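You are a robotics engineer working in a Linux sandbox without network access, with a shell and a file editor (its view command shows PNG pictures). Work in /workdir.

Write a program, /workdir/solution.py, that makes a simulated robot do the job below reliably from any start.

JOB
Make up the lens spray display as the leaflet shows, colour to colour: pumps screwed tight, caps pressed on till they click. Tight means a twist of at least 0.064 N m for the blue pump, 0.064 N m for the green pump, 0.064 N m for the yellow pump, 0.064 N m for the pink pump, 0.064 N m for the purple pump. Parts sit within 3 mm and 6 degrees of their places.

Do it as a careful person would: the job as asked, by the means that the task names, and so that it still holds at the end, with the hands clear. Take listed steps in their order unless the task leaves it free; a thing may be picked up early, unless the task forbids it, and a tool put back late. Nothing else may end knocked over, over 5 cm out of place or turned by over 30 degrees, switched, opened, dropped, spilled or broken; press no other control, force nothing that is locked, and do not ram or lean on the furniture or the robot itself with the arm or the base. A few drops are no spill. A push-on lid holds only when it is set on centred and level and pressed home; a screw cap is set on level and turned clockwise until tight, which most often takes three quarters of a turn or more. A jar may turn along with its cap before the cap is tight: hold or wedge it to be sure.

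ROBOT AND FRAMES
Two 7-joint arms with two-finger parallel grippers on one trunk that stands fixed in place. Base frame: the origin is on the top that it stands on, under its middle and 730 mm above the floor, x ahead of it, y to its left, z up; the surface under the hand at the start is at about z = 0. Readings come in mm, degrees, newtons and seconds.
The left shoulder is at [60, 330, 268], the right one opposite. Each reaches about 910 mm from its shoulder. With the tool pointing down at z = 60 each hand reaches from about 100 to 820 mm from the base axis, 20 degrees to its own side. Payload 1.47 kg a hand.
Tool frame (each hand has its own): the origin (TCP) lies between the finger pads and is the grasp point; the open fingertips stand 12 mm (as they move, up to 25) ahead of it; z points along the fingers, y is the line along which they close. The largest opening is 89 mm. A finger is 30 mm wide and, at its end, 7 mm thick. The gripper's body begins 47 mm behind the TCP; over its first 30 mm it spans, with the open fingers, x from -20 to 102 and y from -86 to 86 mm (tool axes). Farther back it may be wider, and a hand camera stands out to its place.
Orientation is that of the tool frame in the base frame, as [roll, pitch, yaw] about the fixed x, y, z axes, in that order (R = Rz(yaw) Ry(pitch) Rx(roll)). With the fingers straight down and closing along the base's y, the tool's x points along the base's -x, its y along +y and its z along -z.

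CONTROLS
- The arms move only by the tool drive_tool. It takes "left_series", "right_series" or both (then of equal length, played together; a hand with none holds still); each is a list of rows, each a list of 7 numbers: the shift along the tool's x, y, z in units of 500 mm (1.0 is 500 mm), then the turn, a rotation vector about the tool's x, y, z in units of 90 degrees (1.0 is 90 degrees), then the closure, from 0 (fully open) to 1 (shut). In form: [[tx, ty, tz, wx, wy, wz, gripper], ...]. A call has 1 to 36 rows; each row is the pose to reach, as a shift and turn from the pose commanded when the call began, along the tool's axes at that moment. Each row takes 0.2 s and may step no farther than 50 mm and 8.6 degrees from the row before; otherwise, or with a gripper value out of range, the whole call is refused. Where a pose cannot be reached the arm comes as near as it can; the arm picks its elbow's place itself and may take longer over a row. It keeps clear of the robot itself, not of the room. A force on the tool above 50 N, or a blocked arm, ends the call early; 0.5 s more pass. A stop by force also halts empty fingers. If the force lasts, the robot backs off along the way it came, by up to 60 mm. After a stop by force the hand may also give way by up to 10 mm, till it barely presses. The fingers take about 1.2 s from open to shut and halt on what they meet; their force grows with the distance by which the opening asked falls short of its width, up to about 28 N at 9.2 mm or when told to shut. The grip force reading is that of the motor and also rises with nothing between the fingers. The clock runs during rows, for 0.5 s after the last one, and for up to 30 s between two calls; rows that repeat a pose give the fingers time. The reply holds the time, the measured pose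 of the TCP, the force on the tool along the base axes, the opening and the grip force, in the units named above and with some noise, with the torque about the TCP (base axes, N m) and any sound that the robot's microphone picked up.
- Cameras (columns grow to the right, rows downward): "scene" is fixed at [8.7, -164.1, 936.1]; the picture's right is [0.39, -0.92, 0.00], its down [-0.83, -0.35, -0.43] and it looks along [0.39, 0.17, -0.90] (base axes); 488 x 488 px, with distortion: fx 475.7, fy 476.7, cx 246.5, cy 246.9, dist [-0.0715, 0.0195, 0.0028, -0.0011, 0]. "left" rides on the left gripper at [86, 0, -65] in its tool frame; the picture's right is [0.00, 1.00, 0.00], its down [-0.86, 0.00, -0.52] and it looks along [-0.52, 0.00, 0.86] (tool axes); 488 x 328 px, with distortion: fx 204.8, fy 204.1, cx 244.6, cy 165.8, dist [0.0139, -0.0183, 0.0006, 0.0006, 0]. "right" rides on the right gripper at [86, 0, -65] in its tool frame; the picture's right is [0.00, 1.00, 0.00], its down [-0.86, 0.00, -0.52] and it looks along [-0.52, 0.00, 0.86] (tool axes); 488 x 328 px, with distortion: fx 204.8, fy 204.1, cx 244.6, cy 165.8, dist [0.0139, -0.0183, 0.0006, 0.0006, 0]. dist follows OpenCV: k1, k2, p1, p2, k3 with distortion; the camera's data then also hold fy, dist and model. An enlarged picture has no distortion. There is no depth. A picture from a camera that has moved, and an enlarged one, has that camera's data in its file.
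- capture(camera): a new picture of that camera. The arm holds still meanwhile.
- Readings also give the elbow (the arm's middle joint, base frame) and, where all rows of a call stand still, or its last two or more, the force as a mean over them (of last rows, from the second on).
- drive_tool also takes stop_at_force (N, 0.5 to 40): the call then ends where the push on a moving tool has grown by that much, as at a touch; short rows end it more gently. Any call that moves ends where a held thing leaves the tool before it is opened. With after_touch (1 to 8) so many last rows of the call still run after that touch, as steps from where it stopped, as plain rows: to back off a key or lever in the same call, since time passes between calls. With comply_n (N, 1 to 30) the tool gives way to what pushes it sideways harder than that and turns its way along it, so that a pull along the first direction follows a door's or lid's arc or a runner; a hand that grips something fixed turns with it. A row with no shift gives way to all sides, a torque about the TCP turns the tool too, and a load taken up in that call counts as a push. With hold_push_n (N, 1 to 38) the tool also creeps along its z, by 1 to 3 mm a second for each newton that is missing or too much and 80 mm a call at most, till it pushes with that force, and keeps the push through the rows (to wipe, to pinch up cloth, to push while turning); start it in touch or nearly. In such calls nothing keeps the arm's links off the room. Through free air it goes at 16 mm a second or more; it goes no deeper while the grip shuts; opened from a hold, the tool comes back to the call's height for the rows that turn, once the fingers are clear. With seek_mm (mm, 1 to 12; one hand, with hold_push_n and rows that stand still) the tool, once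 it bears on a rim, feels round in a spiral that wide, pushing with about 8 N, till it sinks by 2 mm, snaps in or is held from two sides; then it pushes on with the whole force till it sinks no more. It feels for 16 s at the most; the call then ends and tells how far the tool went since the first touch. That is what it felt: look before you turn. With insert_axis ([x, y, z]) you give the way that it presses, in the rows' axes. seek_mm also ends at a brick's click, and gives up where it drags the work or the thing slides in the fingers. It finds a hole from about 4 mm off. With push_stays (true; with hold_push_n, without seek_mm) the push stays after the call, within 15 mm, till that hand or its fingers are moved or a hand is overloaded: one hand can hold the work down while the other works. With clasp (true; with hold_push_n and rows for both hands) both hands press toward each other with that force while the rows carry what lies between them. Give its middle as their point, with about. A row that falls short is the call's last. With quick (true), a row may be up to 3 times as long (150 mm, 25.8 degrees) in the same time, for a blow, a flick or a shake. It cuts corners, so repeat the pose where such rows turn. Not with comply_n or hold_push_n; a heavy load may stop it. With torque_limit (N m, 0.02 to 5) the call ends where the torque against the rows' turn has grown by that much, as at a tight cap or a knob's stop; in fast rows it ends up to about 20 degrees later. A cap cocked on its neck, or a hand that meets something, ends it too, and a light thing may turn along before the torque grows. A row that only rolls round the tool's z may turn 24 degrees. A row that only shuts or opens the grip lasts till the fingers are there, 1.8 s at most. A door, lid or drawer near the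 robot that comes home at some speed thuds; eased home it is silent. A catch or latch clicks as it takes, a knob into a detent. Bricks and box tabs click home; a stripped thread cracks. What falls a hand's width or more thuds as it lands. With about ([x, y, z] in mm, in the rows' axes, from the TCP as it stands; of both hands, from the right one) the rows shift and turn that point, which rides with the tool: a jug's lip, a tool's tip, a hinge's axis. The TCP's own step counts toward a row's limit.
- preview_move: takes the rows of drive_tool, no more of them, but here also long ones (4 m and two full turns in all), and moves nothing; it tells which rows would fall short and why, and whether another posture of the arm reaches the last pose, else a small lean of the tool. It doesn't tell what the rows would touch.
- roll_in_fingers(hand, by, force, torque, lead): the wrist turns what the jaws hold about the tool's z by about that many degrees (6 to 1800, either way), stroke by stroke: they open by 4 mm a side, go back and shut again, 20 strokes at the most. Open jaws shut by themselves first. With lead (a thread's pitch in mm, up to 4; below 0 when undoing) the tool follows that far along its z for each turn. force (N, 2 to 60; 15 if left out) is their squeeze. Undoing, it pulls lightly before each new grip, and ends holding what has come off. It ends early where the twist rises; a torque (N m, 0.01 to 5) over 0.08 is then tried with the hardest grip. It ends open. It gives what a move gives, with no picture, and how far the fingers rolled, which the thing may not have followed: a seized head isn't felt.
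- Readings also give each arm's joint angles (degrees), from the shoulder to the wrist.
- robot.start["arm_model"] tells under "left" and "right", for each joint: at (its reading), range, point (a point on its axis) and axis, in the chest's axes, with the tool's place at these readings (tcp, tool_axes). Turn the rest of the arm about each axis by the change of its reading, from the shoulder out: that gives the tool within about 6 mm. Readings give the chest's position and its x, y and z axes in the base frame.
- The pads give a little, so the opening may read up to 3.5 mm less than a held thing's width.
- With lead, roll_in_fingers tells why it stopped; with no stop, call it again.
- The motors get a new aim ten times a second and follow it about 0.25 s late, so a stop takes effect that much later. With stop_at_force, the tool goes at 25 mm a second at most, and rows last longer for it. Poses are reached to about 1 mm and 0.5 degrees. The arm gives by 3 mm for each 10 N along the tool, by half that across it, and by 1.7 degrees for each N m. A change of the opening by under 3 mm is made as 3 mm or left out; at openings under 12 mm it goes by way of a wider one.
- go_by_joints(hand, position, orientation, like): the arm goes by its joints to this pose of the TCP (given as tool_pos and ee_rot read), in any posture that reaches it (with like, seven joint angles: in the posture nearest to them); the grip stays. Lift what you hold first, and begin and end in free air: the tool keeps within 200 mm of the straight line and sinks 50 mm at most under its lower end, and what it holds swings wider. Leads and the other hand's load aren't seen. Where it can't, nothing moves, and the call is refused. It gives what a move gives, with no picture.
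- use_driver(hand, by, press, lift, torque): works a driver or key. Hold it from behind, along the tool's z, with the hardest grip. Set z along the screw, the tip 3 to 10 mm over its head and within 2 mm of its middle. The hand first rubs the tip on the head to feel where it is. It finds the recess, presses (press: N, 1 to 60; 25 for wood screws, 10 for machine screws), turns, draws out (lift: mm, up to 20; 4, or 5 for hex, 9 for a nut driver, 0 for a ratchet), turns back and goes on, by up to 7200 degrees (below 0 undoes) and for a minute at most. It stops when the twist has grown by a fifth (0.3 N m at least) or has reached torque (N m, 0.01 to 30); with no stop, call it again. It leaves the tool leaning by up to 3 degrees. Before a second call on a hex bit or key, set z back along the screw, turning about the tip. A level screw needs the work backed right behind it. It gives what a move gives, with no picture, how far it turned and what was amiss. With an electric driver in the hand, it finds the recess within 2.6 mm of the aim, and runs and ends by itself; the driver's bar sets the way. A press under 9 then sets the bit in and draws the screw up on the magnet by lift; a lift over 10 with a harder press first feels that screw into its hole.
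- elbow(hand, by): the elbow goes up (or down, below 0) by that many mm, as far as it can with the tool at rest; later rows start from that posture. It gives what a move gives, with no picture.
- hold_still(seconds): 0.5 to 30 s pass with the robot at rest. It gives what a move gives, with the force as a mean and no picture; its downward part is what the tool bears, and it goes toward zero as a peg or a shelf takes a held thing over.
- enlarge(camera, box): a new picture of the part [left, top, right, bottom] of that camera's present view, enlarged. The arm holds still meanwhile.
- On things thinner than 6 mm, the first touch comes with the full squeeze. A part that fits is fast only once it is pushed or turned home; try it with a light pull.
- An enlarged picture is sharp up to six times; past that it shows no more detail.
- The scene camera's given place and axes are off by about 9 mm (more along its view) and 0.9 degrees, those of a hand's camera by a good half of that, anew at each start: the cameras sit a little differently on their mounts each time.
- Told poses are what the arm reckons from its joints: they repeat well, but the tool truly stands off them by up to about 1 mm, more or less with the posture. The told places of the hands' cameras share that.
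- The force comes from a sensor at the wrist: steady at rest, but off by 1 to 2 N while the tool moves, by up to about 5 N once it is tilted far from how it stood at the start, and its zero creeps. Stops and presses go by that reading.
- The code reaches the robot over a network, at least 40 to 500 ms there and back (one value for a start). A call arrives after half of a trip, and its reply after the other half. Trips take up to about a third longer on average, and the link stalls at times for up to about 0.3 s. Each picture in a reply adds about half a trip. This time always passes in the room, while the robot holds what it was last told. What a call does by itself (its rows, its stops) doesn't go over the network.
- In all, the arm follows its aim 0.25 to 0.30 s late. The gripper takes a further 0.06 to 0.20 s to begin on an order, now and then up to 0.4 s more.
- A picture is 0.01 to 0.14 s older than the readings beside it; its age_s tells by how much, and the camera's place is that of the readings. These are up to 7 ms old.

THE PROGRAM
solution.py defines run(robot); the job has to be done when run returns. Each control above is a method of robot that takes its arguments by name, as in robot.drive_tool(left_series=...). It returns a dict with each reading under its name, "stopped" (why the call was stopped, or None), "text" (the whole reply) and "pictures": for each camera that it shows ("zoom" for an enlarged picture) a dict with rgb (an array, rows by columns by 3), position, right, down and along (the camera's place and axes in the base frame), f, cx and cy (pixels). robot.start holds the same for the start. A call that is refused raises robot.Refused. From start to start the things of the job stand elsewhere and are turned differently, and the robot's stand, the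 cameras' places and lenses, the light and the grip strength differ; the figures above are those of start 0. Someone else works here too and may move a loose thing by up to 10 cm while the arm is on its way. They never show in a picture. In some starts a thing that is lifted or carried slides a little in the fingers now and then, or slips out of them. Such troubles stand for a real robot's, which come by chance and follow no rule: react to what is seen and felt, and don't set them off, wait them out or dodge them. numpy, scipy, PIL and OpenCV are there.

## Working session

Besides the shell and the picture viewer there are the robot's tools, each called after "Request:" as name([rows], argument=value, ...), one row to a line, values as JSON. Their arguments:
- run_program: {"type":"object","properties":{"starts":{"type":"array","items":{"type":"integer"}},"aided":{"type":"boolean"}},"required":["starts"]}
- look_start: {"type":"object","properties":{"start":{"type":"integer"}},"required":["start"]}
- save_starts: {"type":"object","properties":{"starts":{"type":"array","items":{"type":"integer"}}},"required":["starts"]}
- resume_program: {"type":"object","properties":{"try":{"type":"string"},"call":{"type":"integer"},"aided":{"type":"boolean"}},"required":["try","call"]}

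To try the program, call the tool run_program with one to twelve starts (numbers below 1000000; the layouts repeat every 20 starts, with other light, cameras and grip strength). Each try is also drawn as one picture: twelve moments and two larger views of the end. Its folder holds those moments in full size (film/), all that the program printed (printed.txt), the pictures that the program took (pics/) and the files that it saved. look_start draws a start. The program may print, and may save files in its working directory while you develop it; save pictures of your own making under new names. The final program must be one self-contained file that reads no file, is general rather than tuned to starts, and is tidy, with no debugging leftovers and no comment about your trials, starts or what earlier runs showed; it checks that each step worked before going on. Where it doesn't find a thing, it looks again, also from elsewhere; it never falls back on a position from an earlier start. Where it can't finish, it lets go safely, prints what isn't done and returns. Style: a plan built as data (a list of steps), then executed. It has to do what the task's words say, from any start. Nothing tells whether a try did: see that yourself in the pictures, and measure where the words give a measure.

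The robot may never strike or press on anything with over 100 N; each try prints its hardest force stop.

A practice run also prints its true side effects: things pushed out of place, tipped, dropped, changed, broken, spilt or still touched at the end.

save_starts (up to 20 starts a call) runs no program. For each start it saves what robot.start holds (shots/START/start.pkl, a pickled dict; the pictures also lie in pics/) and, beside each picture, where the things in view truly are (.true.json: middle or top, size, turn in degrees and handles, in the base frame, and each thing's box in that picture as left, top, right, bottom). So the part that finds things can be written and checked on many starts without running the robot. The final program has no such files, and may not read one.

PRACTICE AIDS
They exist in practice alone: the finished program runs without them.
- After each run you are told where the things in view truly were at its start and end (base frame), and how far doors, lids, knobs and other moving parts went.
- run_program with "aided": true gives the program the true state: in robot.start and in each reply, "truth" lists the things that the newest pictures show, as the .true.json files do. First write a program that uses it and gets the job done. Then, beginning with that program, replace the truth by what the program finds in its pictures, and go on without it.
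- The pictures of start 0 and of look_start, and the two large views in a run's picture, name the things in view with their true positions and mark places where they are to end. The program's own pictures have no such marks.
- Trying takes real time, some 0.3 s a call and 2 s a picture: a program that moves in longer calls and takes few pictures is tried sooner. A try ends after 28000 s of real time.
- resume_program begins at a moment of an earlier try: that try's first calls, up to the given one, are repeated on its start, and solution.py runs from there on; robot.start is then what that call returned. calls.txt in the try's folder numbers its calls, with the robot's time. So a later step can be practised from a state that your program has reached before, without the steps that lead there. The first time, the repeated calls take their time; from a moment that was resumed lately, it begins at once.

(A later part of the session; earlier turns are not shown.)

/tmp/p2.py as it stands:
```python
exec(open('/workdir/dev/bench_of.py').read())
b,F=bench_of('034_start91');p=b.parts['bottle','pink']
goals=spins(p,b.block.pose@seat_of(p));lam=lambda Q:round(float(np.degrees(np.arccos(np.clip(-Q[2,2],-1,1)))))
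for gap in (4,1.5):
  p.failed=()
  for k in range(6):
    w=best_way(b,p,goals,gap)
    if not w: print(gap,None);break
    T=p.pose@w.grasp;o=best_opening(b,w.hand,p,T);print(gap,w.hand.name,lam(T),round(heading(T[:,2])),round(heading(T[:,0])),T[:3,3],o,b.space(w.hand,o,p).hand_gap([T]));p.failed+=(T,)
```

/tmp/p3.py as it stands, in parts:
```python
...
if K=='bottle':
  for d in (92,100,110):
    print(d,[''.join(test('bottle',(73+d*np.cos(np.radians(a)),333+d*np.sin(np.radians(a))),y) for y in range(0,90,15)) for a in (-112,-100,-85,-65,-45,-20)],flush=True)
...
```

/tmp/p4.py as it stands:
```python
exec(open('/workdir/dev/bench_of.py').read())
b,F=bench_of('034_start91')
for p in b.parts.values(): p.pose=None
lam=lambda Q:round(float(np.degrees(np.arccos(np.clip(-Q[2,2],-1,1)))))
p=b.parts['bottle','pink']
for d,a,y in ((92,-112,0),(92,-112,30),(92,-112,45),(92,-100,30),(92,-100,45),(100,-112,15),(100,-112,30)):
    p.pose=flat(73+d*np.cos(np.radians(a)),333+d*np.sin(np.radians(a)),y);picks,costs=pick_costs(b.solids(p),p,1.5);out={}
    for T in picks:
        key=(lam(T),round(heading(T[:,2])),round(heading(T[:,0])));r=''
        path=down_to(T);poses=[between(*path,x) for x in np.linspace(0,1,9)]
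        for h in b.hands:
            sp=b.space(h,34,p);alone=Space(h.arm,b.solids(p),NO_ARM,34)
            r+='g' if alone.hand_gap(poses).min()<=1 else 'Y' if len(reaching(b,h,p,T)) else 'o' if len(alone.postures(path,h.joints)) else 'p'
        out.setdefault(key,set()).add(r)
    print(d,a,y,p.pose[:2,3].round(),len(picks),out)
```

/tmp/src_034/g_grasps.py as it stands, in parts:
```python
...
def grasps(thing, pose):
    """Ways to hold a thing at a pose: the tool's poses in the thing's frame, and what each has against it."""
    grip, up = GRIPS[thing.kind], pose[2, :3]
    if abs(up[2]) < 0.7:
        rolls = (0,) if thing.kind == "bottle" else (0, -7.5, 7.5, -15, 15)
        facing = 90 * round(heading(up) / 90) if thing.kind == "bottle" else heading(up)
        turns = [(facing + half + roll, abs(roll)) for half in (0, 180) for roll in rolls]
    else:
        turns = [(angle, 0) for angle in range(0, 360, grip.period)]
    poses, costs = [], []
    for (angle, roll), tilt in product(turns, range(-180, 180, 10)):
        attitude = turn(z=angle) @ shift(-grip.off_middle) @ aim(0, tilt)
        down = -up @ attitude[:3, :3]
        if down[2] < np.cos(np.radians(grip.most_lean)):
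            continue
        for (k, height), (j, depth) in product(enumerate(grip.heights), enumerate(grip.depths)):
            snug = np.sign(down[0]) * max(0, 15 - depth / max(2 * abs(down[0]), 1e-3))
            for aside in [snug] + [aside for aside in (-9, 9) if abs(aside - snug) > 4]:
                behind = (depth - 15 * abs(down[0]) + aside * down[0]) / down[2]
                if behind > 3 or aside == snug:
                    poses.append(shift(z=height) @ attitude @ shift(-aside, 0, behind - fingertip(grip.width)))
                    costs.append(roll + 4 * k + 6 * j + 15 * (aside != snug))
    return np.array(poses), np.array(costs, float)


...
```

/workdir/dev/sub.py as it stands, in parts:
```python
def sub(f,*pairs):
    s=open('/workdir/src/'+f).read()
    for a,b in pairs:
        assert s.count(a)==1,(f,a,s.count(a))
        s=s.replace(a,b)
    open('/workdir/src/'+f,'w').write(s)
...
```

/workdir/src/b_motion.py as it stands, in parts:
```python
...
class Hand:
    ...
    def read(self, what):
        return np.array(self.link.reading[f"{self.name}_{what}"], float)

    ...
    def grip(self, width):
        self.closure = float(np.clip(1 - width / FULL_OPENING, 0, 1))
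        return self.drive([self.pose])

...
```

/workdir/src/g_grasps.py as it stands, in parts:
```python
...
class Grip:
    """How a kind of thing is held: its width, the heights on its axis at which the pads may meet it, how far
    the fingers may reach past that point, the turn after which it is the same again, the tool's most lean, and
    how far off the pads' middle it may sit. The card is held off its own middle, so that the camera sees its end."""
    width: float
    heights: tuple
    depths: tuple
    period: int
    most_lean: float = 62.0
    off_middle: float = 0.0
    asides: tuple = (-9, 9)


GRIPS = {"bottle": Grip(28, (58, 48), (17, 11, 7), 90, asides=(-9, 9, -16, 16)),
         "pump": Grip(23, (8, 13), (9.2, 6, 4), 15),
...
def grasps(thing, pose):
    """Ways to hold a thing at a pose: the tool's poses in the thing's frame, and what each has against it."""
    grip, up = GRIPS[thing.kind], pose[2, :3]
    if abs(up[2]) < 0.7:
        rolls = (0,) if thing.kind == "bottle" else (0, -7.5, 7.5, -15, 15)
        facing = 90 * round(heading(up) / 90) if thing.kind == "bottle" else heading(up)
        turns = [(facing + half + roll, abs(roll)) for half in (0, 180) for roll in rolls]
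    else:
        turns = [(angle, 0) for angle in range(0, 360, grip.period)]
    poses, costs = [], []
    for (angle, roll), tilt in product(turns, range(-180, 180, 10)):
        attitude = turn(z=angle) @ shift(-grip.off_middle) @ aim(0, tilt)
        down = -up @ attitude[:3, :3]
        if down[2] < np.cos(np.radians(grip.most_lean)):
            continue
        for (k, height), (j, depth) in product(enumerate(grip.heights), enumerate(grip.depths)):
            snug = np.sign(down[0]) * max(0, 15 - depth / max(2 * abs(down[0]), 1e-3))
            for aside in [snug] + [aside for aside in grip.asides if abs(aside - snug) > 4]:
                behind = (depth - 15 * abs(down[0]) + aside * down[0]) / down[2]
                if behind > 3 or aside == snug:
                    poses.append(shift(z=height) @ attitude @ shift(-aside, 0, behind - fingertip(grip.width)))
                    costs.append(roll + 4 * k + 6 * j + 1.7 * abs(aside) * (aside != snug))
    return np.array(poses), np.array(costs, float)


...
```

```bash
cd /workdir; cp src/g_grasps.py /tmp/g_keep.py; sed -i 's/if behind > 3 or aside == snug/if behind > grip.least_reach or aside == snug/; s/    asides: tuple = (-9, 9)/    asides: tuple = (-9, 9)\n    least_reach: float = 3.0/; s/asides=(-9, 9, -16, 16))/asides=(-9, 9, -16, 16), least_reach=-4)/' src/g_grasps.py; sed -i 's/for d in (92,100,110):/for d in (92,100):/' /tmp/p3.py; export OMP_NUM_THREADS=1 OPENBLAS_NUM_THREADS=1; (python3 /tmp/p3.py bottle > /tmp/d1 2>&1 & python3 /tmp/p4.py > /tmp/d2 2>&1; wait); cat /tmp/d1 /tmp/d2
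```

```text
92 ['AAAlAA', 'AAAAAA', 'ArAAAAA', 'AAAAAA', 'AAAAAA', 'AAAAAA']
100 ['AAAAAA', 'AAAAAA', 'AAAAAA', 'AAAAAA', 'AAAAAA', 'AAAAAA']
mast ['AAAAAA', 'AAAAAA', 'AAAAAA', 'AAAAAA', 'AAAAAA']
92 -112 0 [ 39. 248.] 28 {(30, 90, -90): {'Yp', 'po', 'Yo'}, (40, 90, -90): {'Yp'}, (20, 90, -90): {'po'}, (50, 90, 90): {'pp'}, (50, 90, -90): {'Yp'}, (40, 90, 90): {'Yp'}}
92 -112 30 [ 39. 248.] 18 {(40, 120, -60): {'YY'}, (40, 120, 120): {'Yo'}, (50, 120, 120): {'Yo'}, (50, 120, -60): {'YY'}, (30, 120, -60): {'po'}, (20, 120, -60): {'po'}}
92 -112 45 [ 39. 248.] 12 {(40, 45, 45): {'Yo'}, (40, 45, -135): {'Yo'}, (40, 135, 135): {'Yo'}, (40, 135, -45): {'YY'}, (20, 45, -135): {'po'}, (20, 135, -45): {'po'}}
92 -100 30 [ 57. 242.] 30 {(50, 120, 120): {'Yo'}, (50, 120, -60): {'YY'}, (20, 120, -60): {'po'}, (30, 120, -60): {'YY', 'po', 'Yo'}, (40, 120, -60): {'YY'}, (40, 120, 120): {'Yo'}, (20, 30, -150): {'po'}}
92 -100 45 [ 57. 242.] 40 {(50, 45, -135): {'Yp'}, (50, 45, 45): {'Yp'}, (40, 45, 45): {'Yo'}, (40, 45, -135): {'Yo'}, (30, 45, -135): {'po'}, (40, 135, 135): {'Yo'}, (40, 135, -45): {'YY'}, (20, 45, -135): {'po'}, (50, 135, 135): {'Yo'}, (50, 135, -45): {'YY'}, (30, 135, -45): {'pY'}, (20, 135, -45): {'po'}}
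100 -112 15 [ 36. 240.] 32 {(20, 105, -75): {'po'}, (30, 105, -75): {'po', 'Yo'}, (40, 105, -75): {'Yp'}, (50, 105, 105): {'pp'}, (50, 105, -75): {'Yp'}, (40, 105, 105): {'Yp'}}
100 -112 30 [ 36. 240.] 42 {(40, 120, -60): {'YY'}, (30, 120, -60): {'po'}, (20, 120, -60): {'po'}, (50, 120, 120): {'Yo'}, (50, 120, -60): {'YY'}, (40, 120, 120): {'Yo'}, (50, 30, 30): {'Yo'}, (50, 30, -150): {'Yo'}, (30, 30, -150): {'po'}, (20, 30, -150): {'po'}, (40, 30, -150): {'Yo'}, (40, 30, 30): {'Yo'}}
```

```bash
cd /workdir; cat > /tmp/e6.py <<'E'
exec(open('/workdir/dev/sub.py').read())
sub('g_grasps.py',('''the tool's most lean, and
    how far off the pads' middle it may sit. The card is held off its own middle, so that the camera sees its end."""''',
'''the tool's most lean, and
    how far past its axis the fingertips go at least. The card is held off its middle, so that the camera sees its end."""'''),
('    asides: tuple = (-9, 9)\n',''),('asides=(-9, 9, -16, 16), least_reach=-4','least_reach=-4'),
('for aside in grip.asides if','for aside in (-9, 9) if'),
('1.7 * abs(aside) * (aside != snug))','(15 + 3 * max(0, 3 - behind)) * (aside != snug))'))
E
python3 /tmp/e6.py; export OMP_NUM_THREADS=1 OPENBLAS_NUM_THREADS=1; python3 /tmp/p3.py bottle; python3 /tmp/p2.py; sed -n 1,50p src/g_grasps.py
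```

```text
92 ['AAl.lA', 'AAAAAA', 'ArAAAAA', 'AAAAAA', 'AAAAAA', 'AAAAAA']
100 ['AAAAAA', 'AAAAAA', 'AAAAAA', 'AAAAAA', 'AAAAAA', 'AAAAAA']
mast ['AAAAAA', 'AAAAAA', 'AAAAAA', 'AAAAAA', 'AAAAAA']
4 left 30 45 -135 [ 34.33 226.17  69.95] 37.0 [3.41]
4 left 40 45 45 [ 31.35 223.2   69.61] 37.0 [5.02]
4 left 40 135 135 [ 61.74 223.15  69.61] 37.0 [4.05]
4 left 40 135 -45 [ 61.74 223.15  69.61] 37.0 [4.05]
4 left 40 45 -135 [ 31.35 223.2   69.61] 37.0 [5.02]
4 left 40 45 45 [ 31.35 223.2   59.61] 37.0 [5.02]
1.5 left 30 45 -135 [ 34.33 226.17  69.95] 37.0 [3.41]
1.5 left 40 45 45 [ 31.35 223.2   69.61] 37.0 [5.02]
1.5 left 40 135 135 [ 61.74 223.15  69.61] 37.0 [4.05]
1.5 left 40 45 -135 [ 31.35 223.2   69.61] 37.0 [5.02]
1.5 left 40 45 45 [ 31.35 223.2   59.61] 37.0 [5.02]
1.5 left 40 135 135 [ 61.74 223.15  59.61] 37.0 [4.05]


# ---------------------------------------------------------------- choosing grasps

@dataclass
class Grip:
    """How a kind of thing is held: its width, the heights on its axis at which the pads may meet it, how far
    the fingers may reach past that point, the turn after which it is the same again, the tool's most lean, and
    how far past its axis the fingertips go at least. The card is held off its middle, so that the camera sees its end."""
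    width: float
    heights: tuple
    depths: tuple
    period: int
    most_lean: float = 62.0
    off_middle: float = 0.0
    least_reach: float = 3.0


GRIPS = {"bottle": Grip(28, (58, 48), (17, 11, 7), 90, least_reach=-4),
         "pump": Grip(23, (8, 13), (9.2, 6, 4), 15),
         "cap": Grip(20, (16, 20), (10, 7.5, 5), 15),
         "card": Grip(3, (150,), (30,), 180, 12, 45),
         "holder": Grip(44, (46,), (14,), 180, 32)}
AMPLE_GAP, LEAST_GAP = 4.0, 1.5


def grasps(thing, pose):
    """Ways to hold a thing at a pose: the tool's poses in the thing's frame, and what each has against it."""
    grip, up = GRIPS[thing.kind], pose[2, :3]
    if abs(up[2]) < 0.7:
        rolls = (0,) if thing.kind == "bottle" else (0, -7.5, 7.5, -15, 15)
        facing = 90 * round(heading(up) / 90) if thing.kind == "bottle" else heading(up)
        turns = [(facing + half + roll, abs(roll)) for half in (0, 180) for roll in rolls]
    else:
        turns = [(angle, 0) for angle in range(0, 360, grip.period)]
    poses, costs = [], []
    for (angle, roll), tilt in product(turns, range(-180, 180, 10)):
        attitude = turn(z=angle) @ shift(-grip.off_middle) @ aim(0, tilt)
        down = -up @ attitude[:3, :3]
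        if down[2] < np.cos(np.radians(grip.most_lean)):
            continue
        for (k, height), (j, depth) in product(enumerate(grip.heights), enumerate(grip.depths)):
            snug = np.sign(down[0]) * max(0, 15 - depth / max(2 * abs(down[0]), 1e-3))
            for aside in [snug] + [aside for aside in (-9, 9) if abs(aside - snug) > 4]:
                behind = (depth - 15 * abs(down[0]) + aside * down[0]) / down[2]
                if behind > grip.least_reach or aside == snug:
                    poses.append(shift(z=height) @ attitude @ shift(-aside, 0, behind - fingertip(grip.width)))
                    costs.append(roll + 4 * k + 6 * j + (15 + 3 * max(0, 3 - behind)) * (aside != snug))
    return np.array(poses), np.array(costs, float)
```

```bash
cd /workdir && cat src/[a-z]_*.py | awk 'length>121' && wc -l src/*.py && cat dev/build.sh && cat src/g_grasps.py
```

```text
    how far past its axis the fingertips go at least. The card is held off its middle, so that the camera sees its end."""
   204 src/a_geometry.py
   303 src/b_motion.py
   302 src/c_vision.py
   139 src/d_models.py
   230 src/e_finding.py
   208 src/f_bench.py
   203 src/g_grasps.py
   275 src/h_handling.py
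   259 src/i_steps.py
    84 src/j_plan.py
  2207 total
cd /workdir; cat src/[a-z]_*.py dev/trace.py > solution.py; [ -n "$1" ] && echo "$1" >> solution.py; python3 -c "exec(open('solution.py').read())"


# ---------------------------------------------------------------- choosing grasps

@dataclass
class Grip:
    """How a kind of thing is held: its width, the heights on its axis at which the pads may meet it, how far
    the fingers may reach past that point, the turn after which it is the same again, the tool's most lean, and
    how far past its axis the fingertips go at least. The card is held off its middle, so that the camera sees its end."""
    width: float
    heights: tuple
    depths: tuple
    period: int
    most_lean: float = 62.0
    off_middle: float = 0.0
    least_reach: float = 3.0


GRIPS = {"bottle": Grip(28, (58, 48), (17, 11, 7), 90, least_reach=-4),
         "pump": Grip(23, (8, 13), (9.2, 6, 4), 15),
         "cap": Grip(20, (16, 20), (10, 7.5, 5), 15),
         "card": Grip(3, (150,), (30,), 180, 12, 45),
         "holder": Grip(44, (46,), (14,), 180, 32)}
AMPLE_GAP, LEAST_GAP = 4.0, 1.5


def grasps(thing, pose):
    """Ways to hold a thing at a pose: the tool's poses in the thing's frame, and what each has against it."""
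    grip, up = GRIPS[thing.kind], pose[2, :3]
    if abs(up[2]) < 0.7:
        rolls = (0,) if thing.kind == "bottle" else (0, -7.5, 7.5, -15, 15)
        facing = 90 * round(heading(up) / 90) if thing.kind == "bottle" else heading(up)
        turns = [(facing + half + roll, abs(roll)) for half in (0, 180) for roll in rolls]
    else:
        turns = [(angle, 0) for angle in range(0, 360, grip.period)]
    poses, costs = [], []
    for (angle, roll), tilt in product(turns, range(-180, 180, 10)):
        attitude = turn(z=angle) @ shift(-grip.off_middle) @ aim(0, tilt)
        down = -up @ attitude[:3, :3]
        if down[2] < np.cos(np.radians(grip.most_lean)):
            continue
        for (k, height), (j, depth) in product(enumerate(grip.heights), enumerate(grip.depths)):
            snug = np.sign(down[0]) * max(0, 15 - depth / max(2 * abs(down[0]), 1e-3))
            for aside in [snug] + [aside for aside in (-9, 9) if abs(aside - snug) > 4]:
                behind = (depth - 15 * abs(down[0]) + aside * down[0]) / down[2]
                if behind > grip.least_reach or aside == snug:
                    poses.append(shift(z=height) @ attitude @ shift(-aside, 0, behind - fingertip(grip.width)))
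                    costs.append(roll + 4 * k + 6 * j + (15 + 3 * max(0, 3 - behind)) * (aside != snug))
    return np.array(poses), np.array(costs, float)


def spins(thing, pose):
    """The poses at which a thing looks the same as at this one."""
    return np.array([pose @ turn(z=angle) for angle in range(0, 360, GRIPS[thing.kind].period)])


def leaning(tools):
    """What the tool's lean has against each of its poses."""
    angles = np.degrees(np.arccos(np.clip(-tools[..., 2, 2], -1, 1)))
    return np.where(angles < 95, angles ** 2 / 500, np.inf)


def crowding(solids, thing, tools, least_gap):
    """What the lack of room has against each pose of the tool at a thing."""
    gaps = Space(None, solids, NO_ARM, GRIPS[thing.kind].width + 6, WRIST).hand_gap(tools)
    return np.where(gaps > least_gap, 3 * np.maximum(0, 7 - gaps) + 0.3 * np.maximum(0, 20 - gaps), np.inf)


def hiding(bench, thing, tools, points):
    """What each pose of the tool has against it if its camera would not see the point from above there."""
    cameras = shift(z=HOVER) @ tools @ bench.hands[0].mount
    _, down, depth = np.einsum("nab,na->bn", cameras[:, :3, :3], points - cameras[:, :3, 3])
    return 30 * (abs(down) > 0.72 * depth) + 10 * ~unhidden(cameras[:, :3, 3] - (0, 0, 40), points, bench.solids(thing))


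def down_to(tool):
    """The way from the air to a pose: straight down, but along the fingers where the mast hangs over the table."""
    slanted = norm(tool[:2, 3]) < 135 and tool[2, 2] < -0.6
    back = tool[:3, 2] / tool[2, 2] if slanted else np.array([0, 0, 1])
    return [shift(*back * HOVER) @ tool, tool]


def reaching(bench, hand, thing, tool, *onward):
    """The postures from which a hand can go down to a pose at a thing, and straight on from there."""
    space, path = bench.space(hand, GRIPS[thing.kind].width + 6, thing), [*down_to(tool), *onward]
    poses = [between(a, b, part) for a, b in zip(path, path[1:]) for part in np.linspace(0, 1, 9)]
    return space.postures(path, hand.joints) if space.hand_gap(poses).min() > 1 else []


def best_of_each_attitude(tools, costs):
    """The numbers of the usable poses, best first, with no more than three that are turned alike."""
    order, counts = [], Counter()
    for k in np.argsort(costs)[:np.isfinite(costs).sum()]:
        counts[attitude := tuple(tools[k, :3, :3].round(2).flat)] += 1
        if counts[attitude] <= 3:
            order.append(k)
    return order


@dataclass
class Way:
    hand: Hand
    grasp: np.ndarray
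    goal: np.ndarray


def best_way(bench, thing, goals, least_gap, start=None):
    """The best hand, grasp and goal to take a thing from its place, or from start, to one of the goals."""
    holding = [hand for hand in bench.hands if hand.load is thing and start is None]
    start = thing.pose if start is None else start
    holds, costs = (holding[0].grasp[None], np.zeros(1)) if holding else grasps(thing, start)
    costs = costs + leaning(goals @ holds[:, None]).min(1)
    holds, costs = holds[np.isfinite(costs)], costs[np.isfinite(costs)]
    if len(holds) and not holding:
        picks = start @ holds
        costs += leaning(picks) + crowding(bench.solids(thing), thing, picks, least_gap)
        costs += hiding(bench, thing, picks, start[:3, 3] + (0, 0, 5))
        for failed in thing.failed:
            steps = inverse(failed) @ picks
            costs += 25 * (norm(rotvec(steps)) < 18)
            costs[(norm(rotvec(steps)) < 5) & (norm(steps[:, :3, 3]) < 4)] = np.inf
    order = best_of_each_attitude(holds, costs)[:120]
    if not order:
        return None
    places = (goals @ holds[order, None]).reshape(-1, 4, 4)
    mouths = np.tile(goals[:, :3, 3] + (0, 0, 3 if thing.kind == "pump" else 21), (len(order), 1))
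    totals = np.repeat(costs[order], len(goals)) + crowding(bench.solids(thing), thing, places, least_gap)
    totals += leaning(places) - np.repeat(leaning(places).reshape(len(order), -1).min(1), len(goals))
    totals += hiding(bench, thing, places, mouths)
    known = {}

    def reaches(hand, tool):
        key = hand.name, *np.round(tool[:3, 3] / 60), *np.round(tool[:3, :3].ravel() * 5)
        if key not in known and len(known) < 160:
            known[key] = len(reaching(bench, hand, thing, tool)) > 0
        return known.get(key, False)

    hands = holding or bench.nearer_first(start, goals[0])
    totals = totals + 5 * np.arange(len(hands))[:, None]
    for rank, k in zip(*np.unravel_index(np.argsort(totals, axis=None)[:np.isfinite(totals).sum()], totals.shape)):
        hand, grasp = hands[rank], holds[order[k // len(goals)]]
        ends = [places[k]] if holding else [start @ grasp, places[k]]
        if all(reaches(hand, end) for end in ends) and all(len(reaching(bench, hand, thing, end)) for end in ends):
            return Way(hand, grasp, goals[k % len(goals)])
    return None


def best_opening(bench, hand, thing, tool):
    """The opening that leaves the fingers most room, both to the thing and to what stands round it."""
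    width = GRIPS[thing.kind].width
    room = {width + 2 * play: min(play, bench.space(hand, width + 2 * play, thing).hand_gap([tool])[0])
            for play in (3, 4.5, 6, 8, 12)}
    return max(14.0, max(room, key=lambda opening: room[opening] + opening / 20))


def pick_costs(solids, part, least_gap):
    """The tool's poses at which a part could be taken, best first, and what each has against it."""
    holds, costs = grasps(part, part.pose)
    picks = part.pose @ holds
    costs += leaning(picks) + np.minimum(leaning(holds), 30) + crowding(solids, part, picks, least_gap)
    order = np.argsort(costs)[:np.isfinite(costs).sum()]
    return picks[order], costs[order]


def open_spots(bench, part):
    """Spots of the open table, and the room round each; those with most come first."""
    free = np.ones((len(TABLE_Y), len(TABLE_X)), np.uint8)
    for pose, half, _ in bench.solids(part):
        corners = apply(pose, list(product(*zip(-half, half))))[:, :2] - (TABLE_X[0], TABLE_Y[0])
        cv2.fillConvexPoly(free, cv2.convexHull((corners / GRID).round().astype(np.int32)), 0)
    x, y = np.meshgrid(TABLE_X, TABLE_Y)
    room = cv2.distanceTransform(free, cv2.DIST_L2, 5) * GRID * ((x > 160) & (x < 500) & (abs(y) < 310))
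    merit = np.minimum(room, 80) - np.hypot(x - 280, y) / 25
    for _ in range(5):
        k = merit.argmax()
        merit[np.hypot(x - x.flat[k], y - y.flat[k]) < 70] = -np.inf
        yield x.flat[k], y.flat[k], room.flat[k]


def resting_places(bench, part):
    """Poses at which a part could rest on the open table."""
    for x, y, room in open_spots(bench, part):
        for stance in STANCES.get(part.kind, ())[:2]:
            lying = stance.rest[2, 2] < 0.5
            if stance.rest[2, 3] < BLOCK_HEIGHT and room > (46 if lying else 32):
                for yaw in (180, 225, 135, 270, 90)[:5 if lying else 1]:
                    yield flat(x, y, yaw) @ shift(12 * (part.kind == "pump")) @ stance.rest


def slides(bench):
    """The poses to which the holder can be slid without touching anything."""
    holder, space = bench.holder, Space(None, bench.solids(bench.holder), NO_ARM, 0)
    rim = mark(oblong(270, 44), 12, "wood").point
    moves = np.array([flat(x, y, yaw) for x, y, yaw in
                      product(range(-160, 161, 20), range(-80, 81, 8), (0, -6, 6, -14, 14))])
    travel = norm(apply_all(moves, rim) - rim).max(1)
    first_gap = space.room_gap(apply(holder.pose, rim)[None], np.zeros(len(rim)))[0]
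    for part in (1, 0.5, 0.15, 0.75, 0.3):
        poses = holder.pose @ np.array([between(shift(), move, part) for move in moves])
        gaps = space.room_gap(apply_all(poses, rim), np.zeros(len(rim)))
        clear = gaps > np.minimum(3.5, first_gap - 0.7 + 0.08 * part * travel)
        moves, travel = moves[clear], travel[clear]
    return holder.pose @ moves, travel
```

```bash
cd /workdir && python3 - <<'E'
exec(open('/workdir/dev/sub.py').read())
sub('g_grasps.py',('''    """How a kind of thing is held: its width, the heights on its axis at which the pads may meet it, how far
    the fingers may reach past that point, the turn after which it is the same again, the tool's most lean, and
    how far past its axis the fingertips go at least. The card is held off its middle, so that the camera sees its end."""''',
'''    """How a kind of thing is held: its width, the heights on its axis at which the pads may meet it, how far
    the fingers may reach past that point, the turn after which it is the same again, the tool's most lean, how
    far off its middle it is held (the card, so that the camera sees its end), and how far past its axis the
    fingertips go at least."""'''))
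E
cat src/[a-z]_*.py | awk 'length>121'; sh dev/build.sh; wc -l solution.py; cat src/j_plan.py src/i_steps.py
```

```text
2292 solution.py


# ---------------------------------------------------------------- the plan

MOST_TRIES = 8
MOST_SEARCHES = 3


@dataclass
class Step:
    """Steps of one stage may be done in any order."""
    stage: int
    action: object
    part: Thing = None
    tries: int = 0
    trouble: str = "it was not tried"

    def __str__(self):
        return self.action.__name__.replace("_", " ") + (f" ({self.part})" if self.part else "")

    @property
    def subject(self):
        return self.part or self.action


def make_plan(bench):
    return [Step(1, survey),
            Step(2, clear_round_block),
            *[Step(3, seat_bottle, bench.parts["bottle", colour]) for colour in COLOURS],
            *[Step(4, fit_pump, bench.parts["pump", colour]) for colour in COLOURS],
            *[Step(5, press_cap, bench.parts["cap", colour]) for colour in COLOURS],
            Step(6, put_holder_back),
            Step(7, slot_card, bench.card),
            Step(8, right_card),
            Step(9, inspect),
            Step(10, withdraw)]


def recover(bench):
    """After a trouble: gets the hands up and, but for the card, empty."""
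    for hand in bench.hands:
        part = hand.load
        if part and not fills(part, hand):
            hand.load, part.pose, part.lost = None, None, True
        if not hand.load and hand.closure > 0.99:
            hand.grip(hand.width + 10)
        if hand.height < (235 if part is bench.card else 165):
            hand.rise(HOVER)
    for hand in bench.hands:
        if hand.load and hand.load is not bench.card:
            unload(bench, hand)


def execute(bench, plan):
    """Does the steps stage by stage; one that meets trouble goes to the end of its stage."""
    troubled = False
    while pending := [step for step in plan if step.subject not in bench.done and step.tries < MOST_TRIES]:
        step = min(pending, key=lambda step: (step.stage, step.tries))
        if step.stage > 1 and not bench.surveyed:
            break
        step.tries += 1
        try:
            if troubled:
                recover(bench)
            wanted = [thing for thing in bench.things if thing.lost
                      and thing.searches < (MOST_SEARCHES if thing in (step.part, bench.block) else 1)]
            if bench.surveyed and wanted:
                bench.search(wanted)
            step.action(bench, step.part, step.tries > 1)
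            bench.done.add(step.subject)
            troubled = False
        except Trouble as trouble:
            step.trouble, troubled = str(trouble), True


def run(robot):
    bench = Bench(robot)
    plan = make_plan(bench)
    execute(bench, plan)
    undone = [step for step in plan if step.subject not in bench.done]
    for step in undone:
        print(f"Not done: {step}, since {step.trouble}.")
    if not undone:
        print("The display is made up.")


# ---------------------------------------------------------------- the steps

TIGHT_TWIST = 0.11      # N m
SCREW_OPENING = 32.0
SCREW_HOLDS = 36.0, 30.5    # the TCP's first and least height over the shoulder
CARD_ASIDES = (0, 0), (0, 0), (0, 0.8), (0, -0.8), (1, 0), (-1.5, 0), (0, 1.5), (0, -1.5)
CARD_OPENING = 36.0
CARD_PLAY = 7.0


def survey(bench, *_):
    """Looks the table over with both hands, sets the cameras right and finds everything."""
    for hand in bench.hands:
        if hand.height < 310:
            hand.rise(320 - hand.height)
    bench.park(bench.hands[1])
    views = [view for more in bench.tour() for view in more]
    bench.move(bench.block, calibrate(views))
    for thing in (bench.holder, bench.card):
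        score, pose = bench.find(thing, views)
        if score < LIKELY:
            raise Trouble(f"the {thing} is not found")
        thing.pose, thing.lost = pose, False
    bench.stand.pose = flat(*bench.card.pose[:2, 3], heading(bench.card.pose[:, 0]))
    leaflets = find_leaflets(views)
    if not leaflets:
        raise Trouble("the leaflet is not found")
    bench.fixtures = MAST + PEDESTALS + [solid for pose in leaflets for solid in Thing("leaflet").solids(pose)]
    bench.fixtures = bench.fixtures + find_clutter(views, bench.solids(), leaflets)
    bench.surveyed = True
    for part in bench.parts.values():
        bench.refind(part, views)


def clear_round_block(bench, *_):
    """Lays aside the parts that the fingers can get at now, but could not once the display stands."""
    seated = [solid for part in bench.parts.values() for solid in part.solids(bench.block.pose @ seat_of(part))]
    for part in bench.parts.values():
        if part.kind != "bottle" and not part.lost and norm(part.pose[:3, 3] - bench.block.pose[:3, 3]) < 220:
            others = bench.solids(bench.holder, *bench.parts.values())
            if not len(pick_costs(others + seated, part, AMPLE_GAP)[0]):
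                lay_aside(bench, part, AMPLE_GAP)


def place(bench, part, insist):
    """Fetches a part and lowers it into its seat; gives the hand, which still holds it, its pose and what was heard."""
    hand = fetch(bench, part, spins(part, bench.block.pose @ seat_of(part)), insist)
    return hand, *insert(bench, hand)


def seat_bottle(bench, bottle, insist):
    hand, pose, _ = place(bench, bottle, insist)
    let_go(bench, hand, pose)
    bench.put_on_block(bottle)
    views = bench.look(hand, apply(bottle.pose, bottle.corners))
    if not is_seated(bench, views, sight_block(bench, hand, views), bottle):
        bench.take_off_block(bottle)
        raise Trouble(f"the {bottle} does not sit in its pocket")


def fit_pump(bench, pump, insist):
    if bench.parts["bottle", pump.colour] not in bench.done:
        raise Trouble("its bottle is not in its pocket")
    if not pump.base:
        hand, pose, _ = place(bench, pump, insist)
        let_go(bench, hand, pose)
        bench.put_on_block(pump)
    screw(bench, pump)


def screwing_stroke(bench, pump):
    """A hand, its posture over the pump and the turn that it has room for from there."""
    low = bench.block.pose @ POCKETS[pump.colour] @ shift(z=SHOULDER + SCREW_HOLDS[1] - 1)
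    options = []
    for hand in bench.nearer_first(low):
        space, arm = bench.space(hand, SCREW_OPENING, pump), hand.arm
        clockwise = np.sign(arm.axes[6] @ arm.tool_upright[:3, 2])
        for posture in [p for yaw in (0, 180) for p in space.postures(down_to(low @ aim(yaw)), hand.joints)[:1]]:
            postures = np.tile(posture, (65, 1))
            postures[:, 6] = clockwise * np.arange(-160, 161, 5)
            free = (space.hand_gap(shift(z=-HOVER) @ arm.tool(postures)) > 3) & (space.link_gap(postures) > 0)
            runs = np.flatnonzero(np.diff(np.r_[0, free, 0])).reshape(-1, 2)
            options += [(5.0 * (end - first - 1), hand, postures[first]) for first, end in runs]
        if max([angle for angle, *_ in options], default=0) >= 120:
            break
    angle, hand, posture = max(options, key=lambda option: option[0], default=(0, None, None))
    if angle < 30:
        raise Trouble(f"there is no room to turn the {pump}")
    return hand, posture, angle


def stands_down(bench, hand, pump):
    """Whether the collar of a pump between the open fingers is seen to be down on its bottle."""
    views = bench.look(hand, apply(pump.pose, pump.corners))
    score, height = offset_from(bench, views, sight_block(bench, hand, views), pump)
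    return score > UNLIKELY and height < 2.5


def screw(bench, pump):
    """Turns a pump that stands on its bottle clockwise till it is down and twice holds the twist asked."""
    hand, posture, stroke = screwing_stroke(bench, pump)
    hand.grip(SCREW_OPENING)
    bench.travel(hand, [posture])
    yaw, before, home = heading(hand.pose[:, 0]) + 180, bench.block.pose, POCKETS[pump.colour] @ shift(z=SHOULDER)
    foot = (sight_block(bench, hand, bench.look(hand, apply(pump.pose, pump.corners))) @ home)[:3, 3]
    if differ(before, bench.block.pose, 10, 5):
        raise Trouble("the block is not where it was")
    pump.pose = bench.block.pose @ home
    hold, turned, stops = SCREW_HOLDS[0], 0.0, 0
    while turned < 1500 and stops < 4:
        start = shift(*foot + (0, 0, hold)) @ aim(yaw)
        expect_free(hand.line(shift(z=max(0, hand.height - start[2, 3])) @ start, start, stop_at_force=5))
        hand.grip(0)
        if not fills(pump, hand):
            hand.grip(SCREW_OPENING)
            bench.take_off_block(pump)
            raise Trouble(f"the {pump} is not on its bottle")
        wrist = hand.joints[6]
        angle, pace = (min(stroke, 60), 6) if stops else (stroke, 12)
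        stopped = hand.roll(angle, pace, hold_push_n=4, torque_limit=TIGHT_TWIST)["stopped"]
        angle, hold = abs(hand.joints[6] - wrist), max(SCREW_HOLDS[1], hand.height - foot[2])
        hand.grip(SCREW_OPENING)
        if stopped and "torque" not in stopped:
            raise Trouble(stopped)
        turned, stops = turned + angle, (stops * (angle < 45) + 1) * bool(stopped)
        if stops > 1 and (turned > 640 or stands_down(bench, hand, pump)):
            return expect_free(hand.rise(HOVER))
        hand.roll(-angle, 24)
    raise Trouble(f"the {pump} does not come down tight")


def press_cap(bench, cap, insist):
    """Presses a cap on till it clicks. From then on it is never taken again, as that would lift its bottle."""
    if bench.parts["pump", cap.colour] not in bench.done:
        raise Trouble("its pump is not screwed on")
    hand, pose, heard = place(bench, cap, insist)
    for force in (10, 14, 20):
        if "snap" not in heard:
            heard += hand.rise(-10, pace=1, stop_at_force=force)["text"]
    if "snap" not in heard:
        raise Trouble(f"the {cap} does not click")
    bench.put_on_block(cap)
    bench.done.add(cap)
    let_go(bench, hand, pose)


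def put_holder_back(bench, *_):
    home = bench.holder_home
    if home is not None and differ(home, bench.holder.pose, 5, 3) and not slide_holder(bench, home):
        raise Trouble("no hand can get at the holder")


def square_card(hand, pose):
    """Presses the card's edge on the block's top at this pose. That levels it in the fingers and tells how
    high it hangs in them."""
    end = pose @ hand.grasp
    hand.line(shift(z=max(0, hand.height - end[2, 3])) @ end, shift(z=25) @ end, stop_at_force=4)
    stopped = hand.line(shift(z=-10) @ end, pace=2, stop_at_force=10)["stopped"]
    check_load(hand)
    if not stopped or hand.height > end[2, 3] + 25:
        raise Trouble("the card does not come down on the block")
    hand.grasp = shift(z=hand.height - end[2, 3]) @ hand.grasp


def sight_card(hand, view):
    """Notes where the card's corner is seen to be."""
    guesses = [hand.load_pose @ shift(x, y) for x, y in product(np.arange(-26, 26, 0.5), np.arange(-3, 3.1, 0.5))]
    score, pose = match([view], card_corner(), guesses, (1, 1, 0, 0, 0, 0), give=0.7)
    if score > SURE:
        hand.grasp = inverse(pose) @ hand.pose


def enter_slot(bench, hand):
    """Leads the card into the slot, the corner that the camera sees first; gives its pose there."""
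    def tipped(pose, height):
        return pose @ shift(100, 0, height) @ turn(y=2.5) @ shift(-100) @ hand.grasp

    if hand.grasp[0, 0] < 0:
        hand.grasp = turn(z=180) @ hand.grasp
    goal = hang_over_seat(bench, hand)
    for aside in CARD_ASIDES:
        square_card(hand, bench.block.pose @ shift(0, -9, SLOT_DEPTH) @ goal)
        hand.line(shift(z=10) @ hand.pose, tipped(bench.block.pose @ goal, SLOT_DEPTH + 7), pace=8)
        views = bench.look(hand, apply(hand.load_pose, np.c_[oblong(64, 64, 100), np.zeros(4)]))
        sight_card(hand, views[1])
        pose = sight_block(bench, hand, views) @ goal @ shift(*aside)
        floor = pose @ hand.grasp
        entry = tipped(pose, SLOT_DEPTH + 5), tipped(pose, SLOT_DEPTH - 4)
        if not hand.line(*entry, pace=1, stop_at_force=2.5)["stopped"]:
            hand.line(tipped(pose, 8), shift(z=3) @ floor, shift(z=-5) @ floor, pace=2.5, stop_at_force=3.5)
        check_load(hand)
        if hand.height < floor[2, 3] + 3:
            return bench.block.pose @ goal
        hand.rise(floor[2, 3] + SLOT_DEPTH + 25 - hand.height, pace=8)
    raise Trouble("the card does not go into the slot")


def leave_upright(hand):
    """The slot has play, so the fingers open only a little and leave the card balanced on its edge."""
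    hand.grip(CARD_PLAY)
    for height, pace in ((1, 0.2), (35, 4), (HOVER - 36, 30)):
        expect_free(hand.rise(height, pace=pace))


def slot_card(bench, card, insist):
    hand = fetch(bench, card, spins(card, bench.block.pose @ SLOT), insist)
    bench.move(card, enter_slot(bench, hand))
    bench.put_on_block(card)
    hand.load = None
    leave_upright(hand)


def right_card(bench, *_):
    """Looks from above whether the card stands upright in the slot, and sets it so if it leans."""
    card = bench.card
    way = card.base and best_way(bench, card, card.pose[None], LEAST_GAP)
    if not way:
        raise Trouble("the card is not in the slot")
    hand = way.hand
    bench.travel(hand, reaching(bench, hand, card, card.pose @ way.grasp))
    for _ in range(3):
        hand.grip(CARD_OPENING)
        views = bench.look(hand, apply(card.pose, card.corners))
        upright = sight_block(bench, hand, views) @ inverse(bench.block.pose) @ card.pose
        guesses = [upright @ turn(x=angle) for angle in np.arange(-5, 5.1, 0.25)]
        score, pose = match(views, CARD_TOP, guesses, (0, 0, 0, 2, 0, 0.3), give=1.2)
        if score > UNLIKELY and lean(pose) < 1.3:
            return
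        expect_free(hand.line(*down_to(upright @ way.grasp), stop_at_force=4))
        hand.grip(0)
        leave_upright(hand)
    raise Trouble("the card does not stand upright")


def inspect(bench, *_):
    """Looks at the display from in front, to see that all is still where it was put."""
    block = bench.block.pose
    for hand, aside in product(bench.nearer_first(block), (0, 80, -80)):
        eye = lookout(*apply(block, (aside, -190, 350)), heading(block[:, 1]), 10)
        postures = bench.space(hand, FULL_OPENING).postures([eye], hand.joints)
        if len(postures) and not hand.load:
            hand.grip(FULL_OPENING)
            bench.travel(hand, postures)
            views = bench.look(hand, apply(block @ SLOT, bench.card.corners * (1.2, 30, 1)))
            seen = sight_block(bench, hand, views)
            for part in bench.riders(bench.block):
                if part.kind in ("cap", "card") and not is_seated(bench, views, seen, part):
                    raise Trouble(f"the {part} is not seen in its place")
            return
    raise Trouble("no hand gets in front of the display")


def withdraw(bench, *_):
    for hand in bench.hands:
        if hand.load:
            unload(bench, hand)
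        bench.park(hand)
```

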